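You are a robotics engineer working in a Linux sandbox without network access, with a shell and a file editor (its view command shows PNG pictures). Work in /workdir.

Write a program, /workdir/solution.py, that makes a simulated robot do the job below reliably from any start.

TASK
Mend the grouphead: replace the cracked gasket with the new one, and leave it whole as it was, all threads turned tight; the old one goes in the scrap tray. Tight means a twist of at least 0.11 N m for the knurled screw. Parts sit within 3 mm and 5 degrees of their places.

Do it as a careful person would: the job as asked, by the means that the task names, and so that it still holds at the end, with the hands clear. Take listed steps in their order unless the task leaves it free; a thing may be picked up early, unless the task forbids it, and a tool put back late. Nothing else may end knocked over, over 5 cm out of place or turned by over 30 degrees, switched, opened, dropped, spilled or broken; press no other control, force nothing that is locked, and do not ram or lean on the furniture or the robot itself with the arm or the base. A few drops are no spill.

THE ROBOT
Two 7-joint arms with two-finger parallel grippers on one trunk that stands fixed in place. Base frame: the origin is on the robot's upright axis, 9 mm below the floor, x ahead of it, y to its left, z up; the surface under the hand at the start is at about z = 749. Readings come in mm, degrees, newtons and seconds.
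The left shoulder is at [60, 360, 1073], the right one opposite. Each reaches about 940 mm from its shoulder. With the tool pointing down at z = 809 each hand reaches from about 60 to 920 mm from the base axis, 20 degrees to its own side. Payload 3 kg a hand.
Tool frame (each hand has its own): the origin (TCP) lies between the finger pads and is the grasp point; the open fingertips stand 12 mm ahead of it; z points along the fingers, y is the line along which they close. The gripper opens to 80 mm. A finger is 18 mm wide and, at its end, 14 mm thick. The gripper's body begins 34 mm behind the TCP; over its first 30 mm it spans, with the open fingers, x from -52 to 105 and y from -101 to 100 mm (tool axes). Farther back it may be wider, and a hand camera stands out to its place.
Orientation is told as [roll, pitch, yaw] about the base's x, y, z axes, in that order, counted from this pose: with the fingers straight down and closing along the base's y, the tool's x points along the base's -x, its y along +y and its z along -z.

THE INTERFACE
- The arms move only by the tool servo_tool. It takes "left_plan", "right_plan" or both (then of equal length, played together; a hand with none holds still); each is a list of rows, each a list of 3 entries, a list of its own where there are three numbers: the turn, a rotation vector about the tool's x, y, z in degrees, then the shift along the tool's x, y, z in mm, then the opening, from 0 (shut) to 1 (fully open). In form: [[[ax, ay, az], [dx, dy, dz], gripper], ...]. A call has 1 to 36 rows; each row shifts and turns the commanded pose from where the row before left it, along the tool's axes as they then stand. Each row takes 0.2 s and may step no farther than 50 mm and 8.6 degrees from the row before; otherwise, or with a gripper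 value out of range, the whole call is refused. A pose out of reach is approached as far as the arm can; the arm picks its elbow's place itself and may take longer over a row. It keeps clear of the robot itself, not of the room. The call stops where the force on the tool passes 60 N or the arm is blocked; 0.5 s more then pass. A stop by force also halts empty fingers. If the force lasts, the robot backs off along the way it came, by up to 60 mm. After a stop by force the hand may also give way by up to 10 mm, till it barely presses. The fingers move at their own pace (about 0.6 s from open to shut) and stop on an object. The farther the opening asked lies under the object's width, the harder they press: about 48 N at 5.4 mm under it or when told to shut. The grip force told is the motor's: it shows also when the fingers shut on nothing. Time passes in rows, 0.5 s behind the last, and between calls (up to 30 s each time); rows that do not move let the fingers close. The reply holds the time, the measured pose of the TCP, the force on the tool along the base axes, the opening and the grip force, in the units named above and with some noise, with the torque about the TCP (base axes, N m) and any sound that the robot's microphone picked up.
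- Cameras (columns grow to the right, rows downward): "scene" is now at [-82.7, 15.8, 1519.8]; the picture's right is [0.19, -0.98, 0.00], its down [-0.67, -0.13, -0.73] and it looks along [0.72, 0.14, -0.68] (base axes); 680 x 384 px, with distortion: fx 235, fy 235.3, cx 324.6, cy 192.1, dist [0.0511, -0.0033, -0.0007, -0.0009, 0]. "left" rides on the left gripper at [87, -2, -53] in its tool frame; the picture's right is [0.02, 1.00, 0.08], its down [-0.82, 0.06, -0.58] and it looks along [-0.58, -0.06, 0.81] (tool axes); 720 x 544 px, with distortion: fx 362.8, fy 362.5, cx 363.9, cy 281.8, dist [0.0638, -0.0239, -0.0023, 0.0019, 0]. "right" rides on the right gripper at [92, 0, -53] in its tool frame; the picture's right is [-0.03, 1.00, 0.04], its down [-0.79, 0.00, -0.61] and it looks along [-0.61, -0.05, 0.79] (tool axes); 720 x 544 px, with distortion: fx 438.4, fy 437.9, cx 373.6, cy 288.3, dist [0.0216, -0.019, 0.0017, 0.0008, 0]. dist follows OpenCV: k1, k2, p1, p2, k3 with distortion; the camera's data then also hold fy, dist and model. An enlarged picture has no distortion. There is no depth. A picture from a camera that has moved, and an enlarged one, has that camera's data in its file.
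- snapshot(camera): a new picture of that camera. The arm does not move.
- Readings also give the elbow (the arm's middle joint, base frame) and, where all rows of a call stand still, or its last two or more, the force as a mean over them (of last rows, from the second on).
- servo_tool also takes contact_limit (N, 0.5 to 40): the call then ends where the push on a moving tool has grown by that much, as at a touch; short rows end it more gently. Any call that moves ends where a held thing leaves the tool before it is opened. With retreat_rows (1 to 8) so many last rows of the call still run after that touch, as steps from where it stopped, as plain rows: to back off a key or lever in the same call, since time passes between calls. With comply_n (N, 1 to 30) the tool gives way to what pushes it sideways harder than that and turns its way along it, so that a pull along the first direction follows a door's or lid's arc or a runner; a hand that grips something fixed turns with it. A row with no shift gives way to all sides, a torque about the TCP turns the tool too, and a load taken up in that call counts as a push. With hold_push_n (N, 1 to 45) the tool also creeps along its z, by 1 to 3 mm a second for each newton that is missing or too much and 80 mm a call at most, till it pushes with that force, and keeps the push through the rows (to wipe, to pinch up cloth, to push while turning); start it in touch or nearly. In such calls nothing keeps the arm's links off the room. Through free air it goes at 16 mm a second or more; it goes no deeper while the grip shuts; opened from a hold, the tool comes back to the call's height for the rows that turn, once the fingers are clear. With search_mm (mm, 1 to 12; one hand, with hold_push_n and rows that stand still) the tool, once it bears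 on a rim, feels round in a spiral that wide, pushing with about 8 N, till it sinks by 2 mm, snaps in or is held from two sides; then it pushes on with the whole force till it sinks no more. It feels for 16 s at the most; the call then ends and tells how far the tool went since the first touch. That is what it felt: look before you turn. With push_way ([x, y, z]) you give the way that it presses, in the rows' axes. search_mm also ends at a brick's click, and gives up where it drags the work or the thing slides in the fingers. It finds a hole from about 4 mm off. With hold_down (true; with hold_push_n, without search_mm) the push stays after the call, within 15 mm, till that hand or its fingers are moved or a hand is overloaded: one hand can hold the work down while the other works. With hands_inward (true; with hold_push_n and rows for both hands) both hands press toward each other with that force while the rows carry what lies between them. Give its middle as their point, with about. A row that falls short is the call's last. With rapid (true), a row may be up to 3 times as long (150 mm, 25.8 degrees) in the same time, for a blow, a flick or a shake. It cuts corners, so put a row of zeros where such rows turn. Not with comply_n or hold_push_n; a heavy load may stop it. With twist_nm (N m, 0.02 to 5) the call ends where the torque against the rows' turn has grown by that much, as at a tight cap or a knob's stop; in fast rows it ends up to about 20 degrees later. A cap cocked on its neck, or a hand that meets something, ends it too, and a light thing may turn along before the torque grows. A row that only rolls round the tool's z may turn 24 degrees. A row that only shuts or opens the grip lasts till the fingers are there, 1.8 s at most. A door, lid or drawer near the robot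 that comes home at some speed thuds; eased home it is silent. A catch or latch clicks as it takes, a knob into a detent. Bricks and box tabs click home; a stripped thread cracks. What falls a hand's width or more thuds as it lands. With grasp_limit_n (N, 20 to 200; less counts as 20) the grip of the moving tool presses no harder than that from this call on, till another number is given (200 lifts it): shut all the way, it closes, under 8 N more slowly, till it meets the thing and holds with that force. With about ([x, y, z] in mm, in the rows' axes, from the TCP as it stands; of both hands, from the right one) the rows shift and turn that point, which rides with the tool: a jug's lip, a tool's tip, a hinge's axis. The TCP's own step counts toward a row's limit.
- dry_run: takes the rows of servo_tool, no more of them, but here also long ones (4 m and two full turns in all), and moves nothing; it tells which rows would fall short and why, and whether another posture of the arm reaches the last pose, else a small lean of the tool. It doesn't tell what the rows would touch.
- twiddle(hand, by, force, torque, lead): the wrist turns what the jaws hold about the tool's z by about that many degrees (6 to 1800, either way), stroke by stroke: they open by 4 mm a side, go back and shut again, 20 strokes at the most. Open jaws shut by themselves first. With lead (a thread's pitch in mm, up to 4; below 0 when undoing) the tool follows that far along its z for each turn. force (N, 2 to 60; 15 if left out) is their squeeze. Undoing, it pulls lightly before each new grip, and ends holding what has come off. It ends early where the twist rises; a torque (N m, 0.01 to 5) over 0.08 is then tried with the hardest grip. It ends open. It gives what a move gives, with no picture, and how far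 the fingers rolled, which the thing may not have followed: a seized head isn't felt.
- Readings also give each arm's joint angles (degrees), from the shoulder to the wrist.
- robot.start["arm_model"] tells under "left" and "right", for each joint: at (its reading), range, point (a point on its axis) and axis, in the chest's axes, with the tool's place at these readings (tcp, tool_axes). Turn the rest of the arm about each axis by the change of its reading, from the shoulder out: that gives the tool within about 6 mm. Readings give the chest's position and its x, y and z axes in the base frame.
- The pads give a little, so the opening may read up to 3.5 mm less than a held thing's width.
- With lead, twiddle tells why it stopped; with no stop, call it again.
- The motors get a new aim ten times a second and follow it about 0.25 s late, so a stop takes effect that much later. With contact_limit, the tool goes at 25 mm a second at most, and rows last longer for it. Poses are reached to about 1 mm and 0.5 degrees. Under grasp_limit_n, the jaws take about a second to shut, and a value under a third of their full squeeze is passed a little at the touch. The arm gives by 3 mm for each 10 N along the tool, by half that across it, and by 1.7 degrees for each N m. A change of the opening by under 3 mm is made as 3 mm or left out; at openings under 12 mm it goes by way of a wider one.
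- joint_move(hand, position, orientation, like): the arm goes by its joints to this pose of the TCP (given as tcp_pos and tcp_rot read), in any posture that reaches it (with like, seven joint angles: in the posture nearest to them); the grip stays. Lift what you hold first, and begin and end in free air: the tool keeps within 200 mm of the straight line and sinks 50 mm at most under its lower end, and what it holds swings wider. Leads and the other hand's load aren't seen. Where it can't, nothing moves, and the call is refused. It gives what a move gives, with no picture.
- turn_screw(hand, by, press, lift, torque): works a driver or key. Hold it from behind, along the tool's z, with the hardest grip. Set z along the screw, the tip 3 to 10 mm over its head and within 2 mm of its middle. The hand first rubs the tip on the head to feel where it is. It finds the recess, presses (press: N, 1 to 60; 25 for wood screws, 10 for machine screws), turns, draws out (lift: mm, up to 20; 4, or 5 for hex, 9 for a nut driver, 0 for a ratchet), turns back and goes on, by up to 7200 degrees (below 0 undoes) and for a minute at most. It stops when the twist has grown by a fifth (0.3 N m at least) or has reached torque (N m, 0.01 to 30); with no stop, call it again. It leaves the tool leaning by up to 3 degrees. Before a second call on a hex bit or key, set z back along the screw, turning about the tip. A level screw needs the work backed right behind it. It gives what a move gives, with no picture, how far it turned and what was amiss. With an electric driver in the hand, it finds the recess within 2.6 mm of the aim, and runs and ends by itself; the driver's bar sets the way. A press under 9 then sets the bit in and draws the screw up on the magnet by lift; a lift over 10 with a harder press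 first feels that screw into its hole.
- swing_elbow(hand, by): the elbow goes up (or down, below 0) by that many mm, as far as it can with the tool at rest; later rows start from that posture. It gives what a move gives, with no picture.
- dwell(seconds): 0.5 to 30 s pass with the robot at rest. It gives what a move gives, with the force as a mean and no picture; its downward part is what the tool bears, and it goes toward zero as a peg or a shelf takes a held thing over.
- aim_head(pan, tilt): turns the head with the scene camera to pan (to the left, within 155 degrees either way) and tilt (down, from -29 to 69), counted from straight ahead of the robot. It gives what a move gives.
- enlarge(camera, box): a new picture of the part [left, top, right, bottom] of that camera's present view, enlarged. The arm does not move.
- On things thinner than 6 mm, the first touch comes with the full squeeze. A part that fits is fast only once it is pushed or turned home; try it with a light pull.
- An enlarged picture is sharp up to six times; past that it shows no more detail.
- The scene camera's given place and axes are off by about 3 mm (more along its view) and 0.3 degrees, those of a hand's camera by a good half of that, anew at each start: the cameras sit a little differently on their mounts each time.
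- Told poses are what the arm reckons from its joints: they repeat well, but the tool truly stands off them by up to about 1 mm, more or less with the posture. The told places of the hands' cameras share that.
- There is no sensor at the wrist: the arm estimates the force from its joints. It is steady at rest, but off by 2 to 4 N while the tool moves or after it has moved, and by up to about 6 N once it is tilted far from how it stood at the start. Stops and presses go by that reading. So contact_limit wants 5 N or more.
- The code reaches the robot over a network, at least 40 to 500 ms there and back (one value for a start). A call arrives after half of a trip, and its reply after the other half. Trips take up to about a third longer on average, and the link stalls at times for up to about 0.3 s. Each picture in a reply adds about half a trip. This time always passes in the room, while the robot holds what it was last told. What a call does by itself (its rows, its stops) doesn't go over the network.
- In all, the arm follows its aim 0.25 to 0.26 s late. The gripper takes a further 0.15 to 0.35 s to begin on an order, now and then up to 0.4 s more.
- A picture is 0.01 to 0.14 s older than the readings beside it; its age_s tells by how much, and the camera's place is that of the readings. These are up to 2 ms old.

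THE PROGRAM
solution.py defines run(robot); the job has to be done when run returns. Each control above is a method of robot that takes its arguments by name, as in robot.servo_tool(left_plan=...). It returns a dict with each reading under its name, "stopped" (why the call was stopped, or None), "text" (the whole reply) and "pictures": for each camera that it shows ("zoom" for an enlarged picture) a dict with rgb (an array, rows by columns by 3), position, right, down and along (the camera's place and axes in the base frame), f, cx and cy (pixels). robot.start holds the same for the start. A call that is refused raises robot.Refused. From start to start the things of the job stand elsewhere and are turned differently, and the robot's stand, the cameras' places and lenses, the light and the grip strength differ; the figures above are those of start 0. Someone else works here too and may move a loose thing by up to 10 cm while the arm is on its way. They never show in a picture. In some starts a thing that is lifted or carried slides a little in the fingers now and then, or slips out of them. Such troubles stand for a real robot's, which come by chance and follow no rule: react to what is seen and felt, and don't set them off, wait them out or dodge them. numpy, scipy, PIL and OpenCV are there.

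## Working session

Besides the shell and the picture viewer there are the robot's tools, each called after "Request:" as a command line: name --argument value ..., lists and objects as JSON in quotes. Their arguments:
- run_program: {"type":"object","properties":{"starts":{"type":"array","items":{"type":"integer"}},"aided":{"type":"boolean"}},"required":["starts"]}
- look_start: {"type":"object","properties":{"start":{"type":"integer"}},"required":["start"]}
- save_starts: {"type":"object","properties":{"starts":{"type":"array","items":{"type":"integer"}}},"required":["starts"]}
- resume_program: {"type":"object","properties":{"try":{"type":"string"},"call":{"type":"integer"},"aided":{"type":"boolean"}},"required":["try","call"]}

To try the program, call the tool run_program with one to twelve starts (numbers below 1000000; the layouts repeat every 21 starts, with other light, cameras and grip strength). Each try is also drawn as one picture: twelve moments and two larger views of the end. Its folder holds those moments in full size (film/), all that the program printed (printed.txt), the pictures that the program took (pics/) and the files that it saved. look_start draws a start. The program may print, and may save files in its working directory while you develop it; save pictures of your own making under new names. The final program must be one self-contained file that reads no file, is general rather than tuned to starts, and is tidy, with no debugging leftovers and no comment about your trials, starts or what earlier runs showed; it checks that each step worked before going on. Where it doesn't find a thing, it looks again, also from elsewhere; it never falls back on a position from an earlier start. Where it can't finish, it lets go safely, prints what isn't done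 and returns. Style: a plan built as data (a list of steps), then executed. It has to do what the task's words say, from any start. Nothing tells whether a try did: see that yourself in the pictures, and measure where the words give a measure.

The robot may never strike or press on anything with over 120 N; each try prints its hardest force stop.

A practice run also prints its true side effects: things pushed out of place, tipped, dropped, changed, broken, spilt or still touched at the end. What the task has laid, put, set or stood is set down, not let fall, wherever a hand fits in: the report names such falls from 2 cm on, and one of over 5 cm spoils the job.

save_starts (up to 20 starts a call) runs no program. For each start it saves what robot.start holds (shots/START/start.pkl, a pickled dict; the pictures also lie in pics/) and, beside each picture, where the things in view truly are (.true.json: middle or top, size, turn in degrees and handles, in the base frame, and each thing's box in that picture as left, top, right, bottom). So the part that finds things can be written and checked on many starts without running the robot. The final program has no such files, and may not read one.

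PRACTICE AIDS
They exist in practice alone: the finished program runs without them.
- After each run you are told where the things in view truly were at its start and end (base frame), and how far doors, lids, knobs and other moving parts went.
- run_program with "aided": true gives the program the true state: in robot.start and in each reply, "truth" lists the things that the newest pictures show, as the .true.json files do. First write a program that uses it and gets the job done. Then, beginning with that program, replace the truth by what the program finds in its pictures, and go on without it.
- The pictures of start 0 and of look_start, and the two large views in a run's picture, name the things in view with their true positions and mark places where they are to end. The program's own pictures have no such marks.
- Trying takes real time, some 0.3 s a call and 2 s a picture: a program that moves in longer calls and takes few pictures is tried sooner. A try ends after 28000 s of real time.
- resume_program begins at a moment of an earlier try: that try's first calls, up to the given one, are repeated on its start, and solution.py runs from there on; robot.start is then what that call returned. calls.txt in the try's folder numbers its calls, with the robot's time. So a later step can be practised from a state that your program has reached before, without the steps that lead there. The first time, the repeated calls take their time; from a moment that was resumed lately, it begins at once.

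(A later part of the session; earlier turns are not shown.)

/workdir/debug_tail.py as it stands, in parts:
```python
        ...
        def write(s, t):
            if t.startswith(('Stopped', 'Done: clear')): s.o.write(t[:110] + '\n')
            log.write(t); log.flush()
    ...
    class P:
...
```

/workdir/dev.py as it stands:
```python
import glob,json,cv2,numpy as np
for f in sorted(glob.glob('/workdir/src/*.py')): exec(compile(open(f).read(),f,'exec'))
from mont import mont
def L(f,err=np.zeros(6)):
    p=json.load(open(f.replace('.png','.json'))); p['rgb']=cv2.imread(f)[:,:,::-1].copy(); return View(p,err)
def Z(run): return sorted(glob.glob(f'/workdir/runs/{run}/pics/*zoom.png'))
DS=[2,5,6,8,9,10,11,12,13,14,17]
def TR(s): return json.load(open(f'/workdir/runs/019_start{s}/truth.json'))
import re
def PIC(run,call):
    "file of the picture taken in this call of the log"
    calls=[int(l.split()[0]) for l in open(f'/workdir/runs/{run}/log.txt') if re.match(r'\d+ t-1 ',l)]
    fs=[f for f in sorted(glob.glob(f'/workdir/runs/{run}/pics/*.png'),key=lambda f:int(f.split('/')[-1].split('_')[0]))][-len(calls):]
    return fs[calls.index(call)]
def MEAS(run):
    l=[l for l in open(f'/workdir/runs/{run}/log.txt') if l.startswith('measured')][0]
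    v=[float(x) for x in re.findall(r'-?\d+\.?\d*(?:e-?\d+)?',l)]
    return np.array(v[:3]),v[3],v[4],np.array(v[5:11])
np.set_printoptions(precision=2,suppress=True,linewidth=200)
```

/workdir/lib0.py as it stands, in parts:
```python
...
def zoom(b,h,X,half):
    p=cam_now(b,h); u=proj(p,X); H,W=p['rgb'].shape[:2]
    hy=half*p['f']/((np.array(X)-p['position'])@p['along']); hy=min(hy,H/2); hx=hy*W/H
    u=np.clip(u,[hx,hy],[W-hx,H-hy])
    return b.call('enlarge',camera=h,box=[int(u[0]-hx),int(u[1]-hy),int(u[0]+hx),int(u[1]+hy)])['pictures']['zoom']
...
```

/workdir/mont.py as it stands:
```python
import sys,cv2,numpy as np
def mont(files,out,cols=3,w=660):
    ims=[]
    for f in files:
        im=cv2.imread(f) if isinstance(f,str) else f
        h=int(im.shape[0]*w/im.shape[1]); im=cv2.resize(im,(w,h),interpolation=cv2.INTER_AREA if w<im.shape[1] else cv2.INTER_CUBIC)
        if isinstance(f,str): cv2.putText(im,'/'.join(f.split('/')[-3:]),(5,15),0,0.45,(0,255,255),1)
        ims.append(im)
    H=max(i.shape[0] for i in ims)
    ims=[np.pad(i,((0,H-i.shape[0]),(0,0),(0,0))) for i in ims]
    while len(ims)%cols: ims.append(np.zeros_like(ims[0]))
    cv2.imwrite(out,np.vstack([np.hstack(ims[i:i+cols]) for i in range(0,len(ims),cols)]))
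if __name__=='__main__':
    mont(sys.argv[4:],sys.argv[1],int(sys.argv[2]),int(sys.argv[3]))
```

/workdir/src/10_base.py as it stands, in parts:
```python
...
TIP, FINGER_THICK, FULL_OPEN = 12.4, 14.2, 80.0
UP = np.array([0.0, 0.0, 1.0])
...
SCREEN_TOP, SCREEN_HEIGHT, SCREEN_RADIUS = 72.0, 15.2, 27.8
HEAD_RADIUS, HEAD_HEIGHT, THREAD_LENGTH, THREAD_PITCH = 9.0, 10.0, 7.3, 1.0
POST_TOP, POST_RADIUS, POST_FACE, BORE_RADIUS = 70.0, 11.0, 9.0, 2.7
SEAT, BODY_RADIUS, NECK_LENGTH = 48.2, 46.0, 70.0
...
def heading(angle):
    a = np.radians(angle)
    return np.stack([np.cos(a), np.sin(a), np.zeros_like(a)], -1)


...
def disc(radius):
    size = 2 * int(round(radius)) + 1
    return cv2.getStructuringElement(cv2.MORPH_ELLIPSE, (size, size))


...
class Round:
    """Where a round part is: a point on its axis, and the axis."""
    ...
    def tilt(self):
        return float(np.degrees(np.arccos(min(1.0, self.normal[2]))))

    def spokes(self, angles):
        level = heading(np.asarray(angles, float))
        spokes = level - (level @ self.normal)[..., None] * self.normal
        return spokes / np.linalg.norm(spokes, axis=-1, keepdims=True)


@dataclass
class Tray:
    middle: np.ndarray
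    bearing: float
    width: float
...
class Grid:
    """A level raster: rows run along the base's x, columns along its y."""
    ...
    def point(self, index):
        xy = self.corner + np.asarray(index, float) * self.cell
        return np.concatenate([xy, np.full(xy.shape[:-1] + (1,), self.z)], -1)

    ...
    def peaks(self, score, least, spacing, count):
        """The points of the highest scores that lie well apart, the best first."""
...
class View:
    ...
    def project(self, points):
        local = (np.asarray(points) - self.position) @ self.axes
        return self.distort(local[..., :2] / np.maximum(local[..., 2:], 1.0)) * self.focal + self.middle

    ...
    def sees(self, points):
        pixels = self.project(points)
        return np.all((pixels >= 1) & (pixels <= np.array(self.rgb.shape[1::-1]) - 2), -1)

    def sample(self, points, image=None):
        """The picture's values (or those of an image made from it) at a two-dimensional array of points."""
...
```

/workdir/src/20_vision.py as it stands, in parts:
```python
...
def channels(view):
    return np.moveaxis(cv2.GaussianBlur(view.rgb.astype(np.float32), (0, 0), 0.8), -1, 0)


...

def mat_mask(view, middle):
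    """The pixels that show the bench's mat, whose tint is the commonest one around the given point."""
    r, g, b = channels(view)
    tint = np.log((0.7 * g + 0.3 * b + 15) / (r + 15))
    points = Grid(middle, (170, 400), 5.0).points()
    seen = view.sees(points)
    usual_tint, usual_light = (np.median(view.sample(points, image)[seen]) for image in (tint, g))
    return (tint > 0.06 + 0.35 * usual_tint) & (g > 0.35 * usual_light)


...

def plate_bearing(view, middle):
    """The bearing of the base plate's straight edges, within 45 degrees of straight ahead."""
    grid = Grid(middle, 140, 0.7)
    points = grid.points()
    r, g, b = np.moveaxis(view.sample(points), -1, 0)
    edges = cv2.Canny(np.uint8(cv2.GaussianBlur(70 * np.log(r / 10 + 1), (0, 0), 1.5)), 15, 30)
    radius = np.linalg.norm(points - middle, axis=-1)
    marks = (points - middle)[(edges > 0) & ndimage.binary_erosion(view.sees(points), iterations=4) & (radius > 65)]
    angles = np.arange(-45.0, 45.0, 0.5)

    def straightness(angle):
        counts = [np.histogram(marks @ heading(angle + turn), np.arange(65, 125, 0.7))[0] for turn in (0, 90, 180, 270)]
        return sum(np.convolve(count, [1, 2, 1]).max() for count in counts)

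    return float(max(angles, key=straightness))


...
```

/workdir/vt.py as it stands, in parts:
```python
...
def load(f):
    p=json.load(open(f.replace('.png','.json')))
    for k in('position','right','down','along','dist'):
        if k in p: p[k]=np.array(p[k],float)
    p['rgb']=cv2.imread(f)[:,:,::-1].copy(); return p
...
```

View /workdir/m.png

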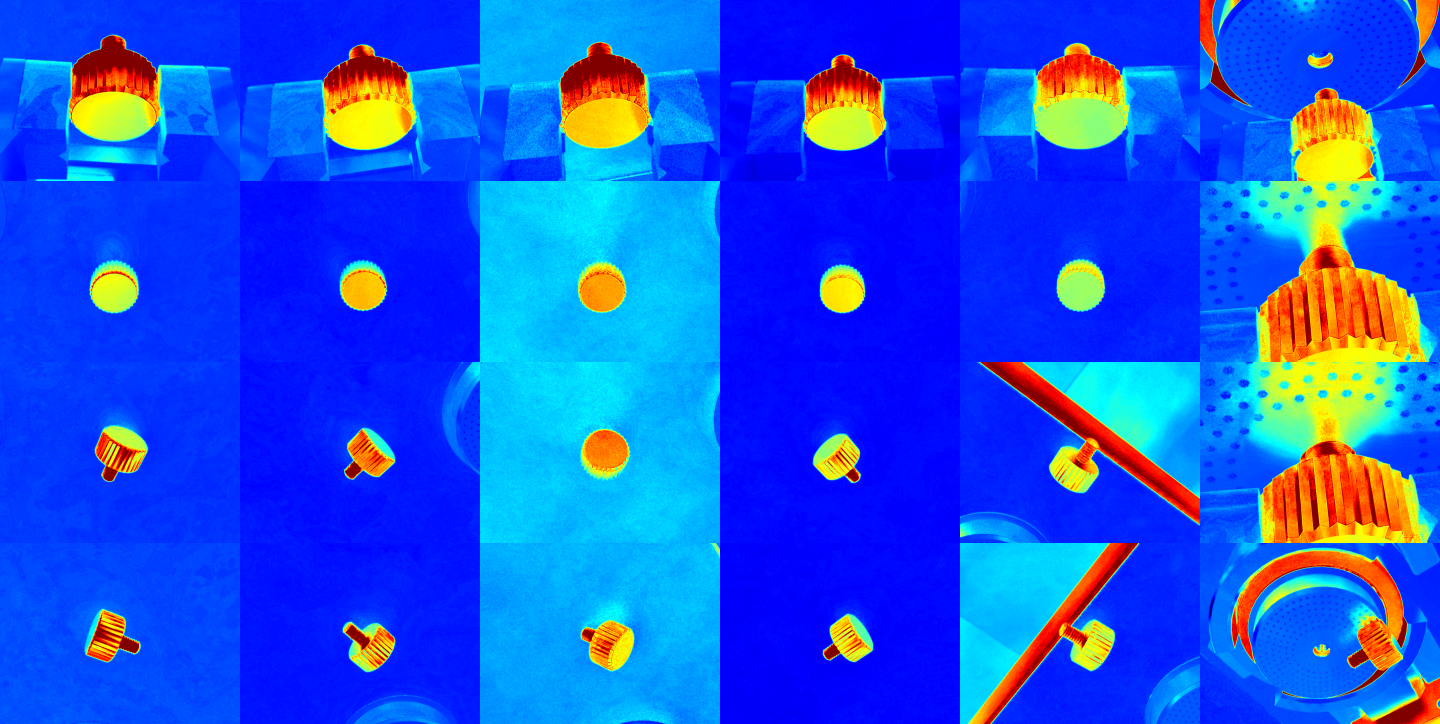

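```bash
cd /workdir && python3 - <<'E'
import re
p='src/10_base.py'; t=open(p).read()
t=t.replace("HEAD_RADIUS, HEAD_HEIGHT, THREAD_LENGTH, THREAD_PITCH = 9.0, 10.0, 7.3, 1.0\n",
"HEAD_RADIUS, HEAD_HEIGHT, HEAD_CHAMFER = 9.0, 10.0, 0.8\nSHANK_RADIUS, SHANK_LENGTH, THREAD_LENGTH, THREAD_PITCH = 2.5, 9.0, 7.3, 1.0\n")
t=t.replace("""        return spokes / np.linalg.norm(spokes, axis=-1, keepdims=True)
""","""        return spokes / np.linalg.norm(spokes, axis=-1, keepdims=True)

    def circles(self, profile):
        \"\"\"Points on circles round the axis, each given by its radius and its height over the middle.\"\"\"
        turn = heading(np.arange(0.0, 360.0, 10.0))[:, :2] @ np.linalg.svd(self.normal[None])[2][1:]
        return np.vstack([self.middle + radius * turn + height * self.normal for radius, height in profile])
""")
t=t.replace("np.arccos(min(1.0, self.normal[2]))","np.arccos(np.clip(self.normal[2], -1, 1))")
open(p,'w').write(t)
p='src/20_vision.py'; t=open(p).read()
t=t.replace('''def mat_mask(''','''def brassiness(view):
    r, g, b = channels(view)
    return np.log((np.clip(r, g, 1.6 * g) + 6) / (b + 6))


def mat_mask(''')
t=t.replace('''def plate_bearing(''','''def screw_marks(view, guess, size, search):
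    """The points within search of the guess where a brass spot as big as the screw's head shows, the best first."""
    grid = Grid(guess, np.asarray(search) + 25.0, 1.5)
    points = grid.points()
    brass = cv2.morphologyEx(view.sample(points, brassiness(view)), cv2.MORPH_OPEN, disc(2.5 * size))
    radius = 1.5 * np.hypot(*(np.indices((31, 31)) - 15)) / size
    score = cv2.GaussianBlur(brass, (0, 0), 2.0) - ndimage.percentile_filter(brass, 80, footprint=np.abs(radius - 18) < 0.8)
    score[np.any(np.abs(points - guess)[..., :2] > search, -1) | ~view.sees(points)] = 0
    return grid.peaks(score, 0.15, 25.0, 4)


def screw_edges(view, middle):
    """The pixels where brass ends, three on each of many lines that fan out from this point."""
    scale = view.focal[0] / ((middle - view.position) @ view.axes[:, 2])
    fan = heading(np.arange(0.0, 360.0, 4.0))[:, None, :2]
    lines = (view.project(middle) + scale * np.arange(2.0, 24.0, 0.1)[:, None] * fan).astype(np.float32)
    brass = cv2.remap(brassiness(view), lines[..., 0], lines[..., 1], cv2.INTER_LINEAR, borderMode=cv2.BORDER_REPLICATE)
    fall = -np.gradient(np.minimum.accumulate(ndimage.gaussian_filter1d(brass, 2.0, axis=1), axis=1), axis=1)
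    fall *= (fall == ndimage.maximum_filter1d(fall, 9, axis=1)) & (fall > 0.4 * fall.max(1, keepdims=True))
    best = np.argsort(-fall, axis=1)[:, :3]
    best = np.where(np.take_along_axis(fall, best, 1) > 0, best, best[:, :1])
    return np.take_along_axis(lines, best[..., None], 1)


def screw_distance(view, pixels, screw, size):
    """How far outside the screw's outline the pixels lie."""
    half = HEAD_HEIGHT / 2
    head = [(HEAD_RADIUS - HEAD_CHAMFER, half), (HEAD_RADIUS, half - HEAD_CHAMFER), (HEAD_RADIUS, HEAD_CHAMFER - half),
            (HEAD_RADIUS - HEAD_CHAMFER, -half)]
    shank = [(SHANK_RADIUS, 0.0), (SHANK_RADIUS, -half - SHANK_LENGTH)]
    ways = heading(np.arange(0.0, 360.0, 3.0))[:, :2].T
    limits = [(view.project(screw.circles(size * np.array(part))) @ ways).max(0) for part in (head, shank)]
    scale = view.focal[0] / ((screw.middle - view.position) @ view.axes[:, 2])
    return np.min([(pixels @ ways - limit).max(-1) for limit in limits], 0) / scale


def fit_screw(views, edges, guess, size):
    """The pose of the screw's head, its axis pointing away from the tip, and the share of the outline that fits."""
    def pose(v):
        normal = guess.normal + v[3:] / 10
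        return Round(guess.middle + v[:3], normal / np.linalg.norm(normal))

    def misfit(v):
        gaps = np.vstack([screw_distance(view, pixels, pose(v), size) for view, pixels in zip(views, edges)])
        return np.append(np.take_along_axis(gaps, np.abs(gaps).argmin(1)[:, None], 1), 0.05 * v)

    v = np.zeros(6)
    for slack in (1.5, 0.3):
        v = optimize.least_squares(misfit, v, loss="cauchy", f_scale=slack, max_nfev=20).x
    return pose(v), float(np.mean(np.abs(misfit(v)[:-6]) < 0.5))


def find_screw(views, guess, size, search):
    """The screw in any pose, from views of different sides, or None."""
    marks = [screw_marks(view, guess, size, search)[:1] for view in views]
    sights = [(view.position, mark[0] - view.position) for view, mark in zip(views, marks) if mark]
    if len(sights) < 2:
        return None
    across = [np.eye(3) - np.outer(ray, ray) / (ray @ ray) for _, ray in sights]
    middle = np.linalg.solve(sum(across), sum(flat @ eye for flat, (eye, _) in zip(across, sights)))
    edges = [screw_edges(view, middle) for view in views]
    normals = [UP, -UP] + list(0.95 * heading(np.arange(0.0, 360.0, 45.0)) + 0.3 * UP)
    screw, share = max((fit_screw(views, edges, Round(middle, normal), size) for normal in normals), key=lambda fit: fit[1])
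    print("screw", screw, share)
    return screw if share > 0.6 else None


def plate_bearing(''')
open(p,'w').write(t)
E
cat > t_screw.py <<'E'
from dev import *
import time
D=[]
for run in sorted(glob.glob('runs/03[2-6]_start*')):
    ax,s,yaw,err=MEAS('024_start'+run.split('start')[1]); d=json.load(open(run+'/d.json'))
    z=sorted(glob.glob(run+'/pics/*zoom.png'))[-9:]
    for k,idx in enumerate(((1,2,3),(5,6,7))):
        views=[L(z[i],err) for i in idx]; c=np.array(d['data'][k]['centre']); t=time.time()
        sc=find_screw(views,c,s,25.0)
        if sc: print(run,'err',sc.middle-sc.normal*s*4.5-c,'h',(sc.middle[2]-ax[2])/s,'tilt %.1f'%sc.tilt,'%.1fs'%(time.time()-t)); D.append((views,sc,s,k))
E
python3 t_screw.py
```

```text
screw Round(middle=array([ 607.38, -104.14,  749.41]), normal=array([-0.  , -0.04,  1.  ])) 0.837037037037037
runs/032_start100 err [ 0.4   0.04 -0.4 ] h 13.63152795199507 tilt 2.1 2.7s
screw Round(middle=array([ 584.76, -108.18,  743.85]), normal=array([-1.  , -0.08,  0.01])) 0.8666666666666667
runs/032_start100 err [-0.44  0.22 -0.21] h 8.438431143910337 tilt 89.3 2.6s
screw Round(middle=array([590.75,  71.87, 763.47]), normal=array([0.01, 0.03, 1.  ])) 0.7925925925925926
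runs/033_start101 err [-0.28 -0.26 -0.17] h 13.356599364464877 tilt 1.7 2.8s
screw Round(middle=array([582.82,  92.21, 758.19]), normal=array([-0.27,  0.96,  0.  ])) 0.9703703703703703
runs/033_start101 err [ 0.08 -0.26 -0.82] h 8.234566674351814 tilt 89.9 2.7s
screw Round(middle=array([602.94,  99.94, 762.04]), normal=array([-0.03, -0.03,  1.  ])) 0.8333333333333334
runs/034_start105 err [ 0.07  0.08 -0.59] h 13.398753486674659 tilt 2.4 2.7s
screw Round(middle=array([589.65, 107.52, 758.42]), normal=array([-0.62,  0.49,  0.61])) 0.9148148148148149
runs/034_start105 err [ 0.5   0.24 -0.42] h 9.883004250559564 tilt 52.1 2.7s
screw Round(middle=array([638.47, 199.89, 749.28]), normal=array([-0.03, -0.16,  0.99])) 0.8407407407407408
runs/035_start106 err [ 0.61  0.56 -0.91] h 14.398065590393797 tilt 9.2 2.8s
screw Round(middle=array([620.14, 190.53, 744.72]), normal=array([-0.94, -0.35, -0.  ])) 0.9703703703703703
runs/035_start106 err [ 0.13  0.   -0.27] h 9.566773216825366 tilt 90.2 2.5s
screw Round(middle=array([604.94,  40.87, 763.48]), normal=array([ 0.14, -0.14,  0.98])) 0.8
runs/036_start109 err [0.3  1.54 0.81] h 13.607311542948466 tilt 11.2 2.6s
screw Round(middle=array([544.01, -37.15, 757.87]), normal=array([ 1.  , -0.  ,  0.03])) 0.9333333333333333
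runs/036_start109 err [0.24 0.86 0.72] h 8.308050672969284 tilt 88.2 2.9s
```

```bash
cd /workdir && cat > t_screw2.py <<'E'
import dev
from dev import *
import io,contextlib
with contextlib.redirect_stdout(io.StringIO()): exec(open('t_screw.py').read())
def tcp_of(run,zoomidx):
    ls=[l for l in open(run+'/log.txt')]
    i=[k for k,l in enumerate(ls) if 'enlarge' in l][zoomidx]
    l=[l for l in ls[:i] if ' F[' in l][-1]
    v=[float(x) for x in re.findall(r'-?\d+\.\d+',l)[:6]]; return np.array(v[:3]),np.array(v[3:])
H=[]
for run,zi,n in [(r,0,9) for r in sorted(glob.glob('runs/03[2-6]_start*'))]+[('runs/039_start101',0,15)]:
    ax,s,yaw,err=MEAS('024_start'+run.split('start')[1])
    v=L(sorted(glob.glob(run+'/pics/*zoom.png'))[-n:][zi],err); p,r=tcp_of(run,zi)
    g=Round(p+(5*s-TIP-2)*UP,UP); sc,sh=fit_screw([v],[screw_edges(v,g.middle)],g,s); print(run,sc.middle-g.middle,sc.normal,sh); H.append(([v],sc,s,g))
use=[d for d in D if d[3]==1]+H[:5]
E_=[[screw_edges(v,sc.middle) for v in views] for views,sc,s,k in use]
def setg(x): dev.HEAD_RADIUS,dev.HEAD_HEIGHT,dev.HEAD_CHAMFER,dev.SHANK_RADIUS,dev.SHANK_LENGTH=x
def mis(x):
    setg(x[:5]); out=[]
    for i,((views,sc,s,k),ed) in enumerate(zip(use,E_)):
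        v=x[5+6*i:11+6*i]; n=sc.normal+v[3:]/10; P=Round(sc.middle+v[:3],n/np.linalg.norm(n))
        g=np.vstack([screw_distance(w,e,P,s) for w,e in zip(views,ed)]); out+=[np.take_along_axis(g,np.abs(g).argmin(1)[:,None],1).ravel(),.01*v]
        if k!=1: out+=[(P.middle-k.middle)*.1]*8+[(P.normal-UP)*3]*8
    return np.concatenate(out)
x=optimize.least_squares(mis,np.r_[9,10,.8,2.5,9,np.zeros(6*len(use))],loss='cauchy',f_scale=.2).x; print(x[:5]); setg(x[:5])
for views,sc,s,g in H:
    sc,sh=fit_screw(views,[screw_edges(views[0],g.middle)],g,s); print(sc.middle-g.middle,sc.normal,sh)
E
python3 t_screw2.py
```

```text
runs/032_start100 [ 2.39  0.49 -1.31] [-0.06  0.02  1.  ] 0.9888888888888889
runs/033_start101 [ 0.44 -0.54 -0.75] [-0.05 -0.    1.  ] 0.9888888888888889
runs/034_start105 [ 1.09 -0.21 -2.22] [-0.05  0.    1.  ] 1.0
runs/035_start106 [ 2.82 -0.31 -0.85] [-0.05  0.    1.  ] 1.0
runs/036_start109 [ 2.81  0.17 -0.53] [-0.04  0.    1.  ] 0.9888888888888889
runs/039_start101 [-0.41  0.35 -0.06] [-0.03  0.01  1.  ] 0.6222222222222222
[ 8.92 10.05  0.85  2.57  8.34]
[ 1.23  0.44 -0.49] [-0.04  0.02  1.  ] 0.9888888888888889
[-0.54 -0.58 -0.04] [-0.03 -0.    1.  ] 1.0
[ 0.2  -0.24 -1.58] [-0.03  0.    1.  ] 1.0
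[ 1.58 -0.32  0.01] [-0.03  0.    1.  ] 1.0
[1.75 0.13 0.27] [-0.02  0.    1.  ] 1.0
[-0.72  0.33  0.01] [-0.    0.02  1.  ] 0.6444444444444445
```

```bash
cd /workdir
for s in 106 108 109; do awk '/Done: put back/{f=1} f' runs/024_start$s/log.txt | grep -E "twiddle twiddle|^rise|^twists" | sed 's/.*twiddle twiddle//' | cut -c1-220 | head -8; done
```

```text
rise 7.2999999999999545
 l [809.9, 167.9, 822.8] [-0.4, -0.7, 135.2] w25.9 F[0.9, -0.7, 0.6] M-0.02  fingers rolled: 1130.0 strokes: 7
rise 4.5
 l [810.4, 168.0, 820.0] [-0.7, -0.7, 135.2] w25.9 F[0.4, 0.3, -0.4] M-0.09  fingers rolled: 1130.0 strokes: 7
rise 1.3999999999999773
 l [809.9, 168.3, 819.3] [0.0, -0.4, -53.9] w25.7 F[1.1, -1.8, -0.4] M-0.05 the twist at the wrist rose to the torque asked for fingers rolled: 112.0 strokes: 3
rise 1.0
 l [809.3, 168.1, 818.4] [0.1, 0.1, 2.1] w25.7 F[0.1, -1.0, -0.6] M-0.11 the twist at the wrist rose to the torque asked for fingers rolled: 2.0 strokes: 2
rise 6.100000000000023
 l [767.9, 89.6, 840.7] [0.4, 0.0, 133.0] w28.8 F[1.7, -2.1, -0.2] M-0.13  fingers rolled: 1140.0 strokes: 7
rise 2.900000000000091
 l [768.4, 90.3, 837.4] [-0.2, 1.1, -104.9] w28.6 F[1.9, 0.0, 0.2] M0.01 the twist at the wrist rose to the torque asked for fingers rolled: 971.0 strokes: 8
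twists 0.016666666666666663 [-0.17  0.15  0.19  0.18  0.2   0.16  0.03  0.13  0.18  0.19  0.15  0.14  0.24  0.35]
rise -0.2999999999999545
rise 7.199999999999932
 r [774.8, -9.8, 843.4] [0.3, -0.9, -85.9] w29.0 F[0.9, -0.4, -0.4] M0.33  fingers rolled: 980.0 strokes: 6
rise 4.5
 r [774.9, -10.7, 841.5] [0.5, 0.8, -75.8] w29.0 F[-0.2, -0.1, 0.6] M0.19  fingers rolled: 970.0 strokes: 6
rise 1.5
 r [774.3, -10.2, 839.3] [-0.4, 0.9, 1.3] w28.7 F[0.6, 0.0, -0.2] M0.14 the twist at the wrist rose to the torque asked for fingers rolled: 562.0 strokes: 5
twists 0.19666666666666666 [0.11 0.16 0.29 0.3 ]
rise -0.3000000000000682
```

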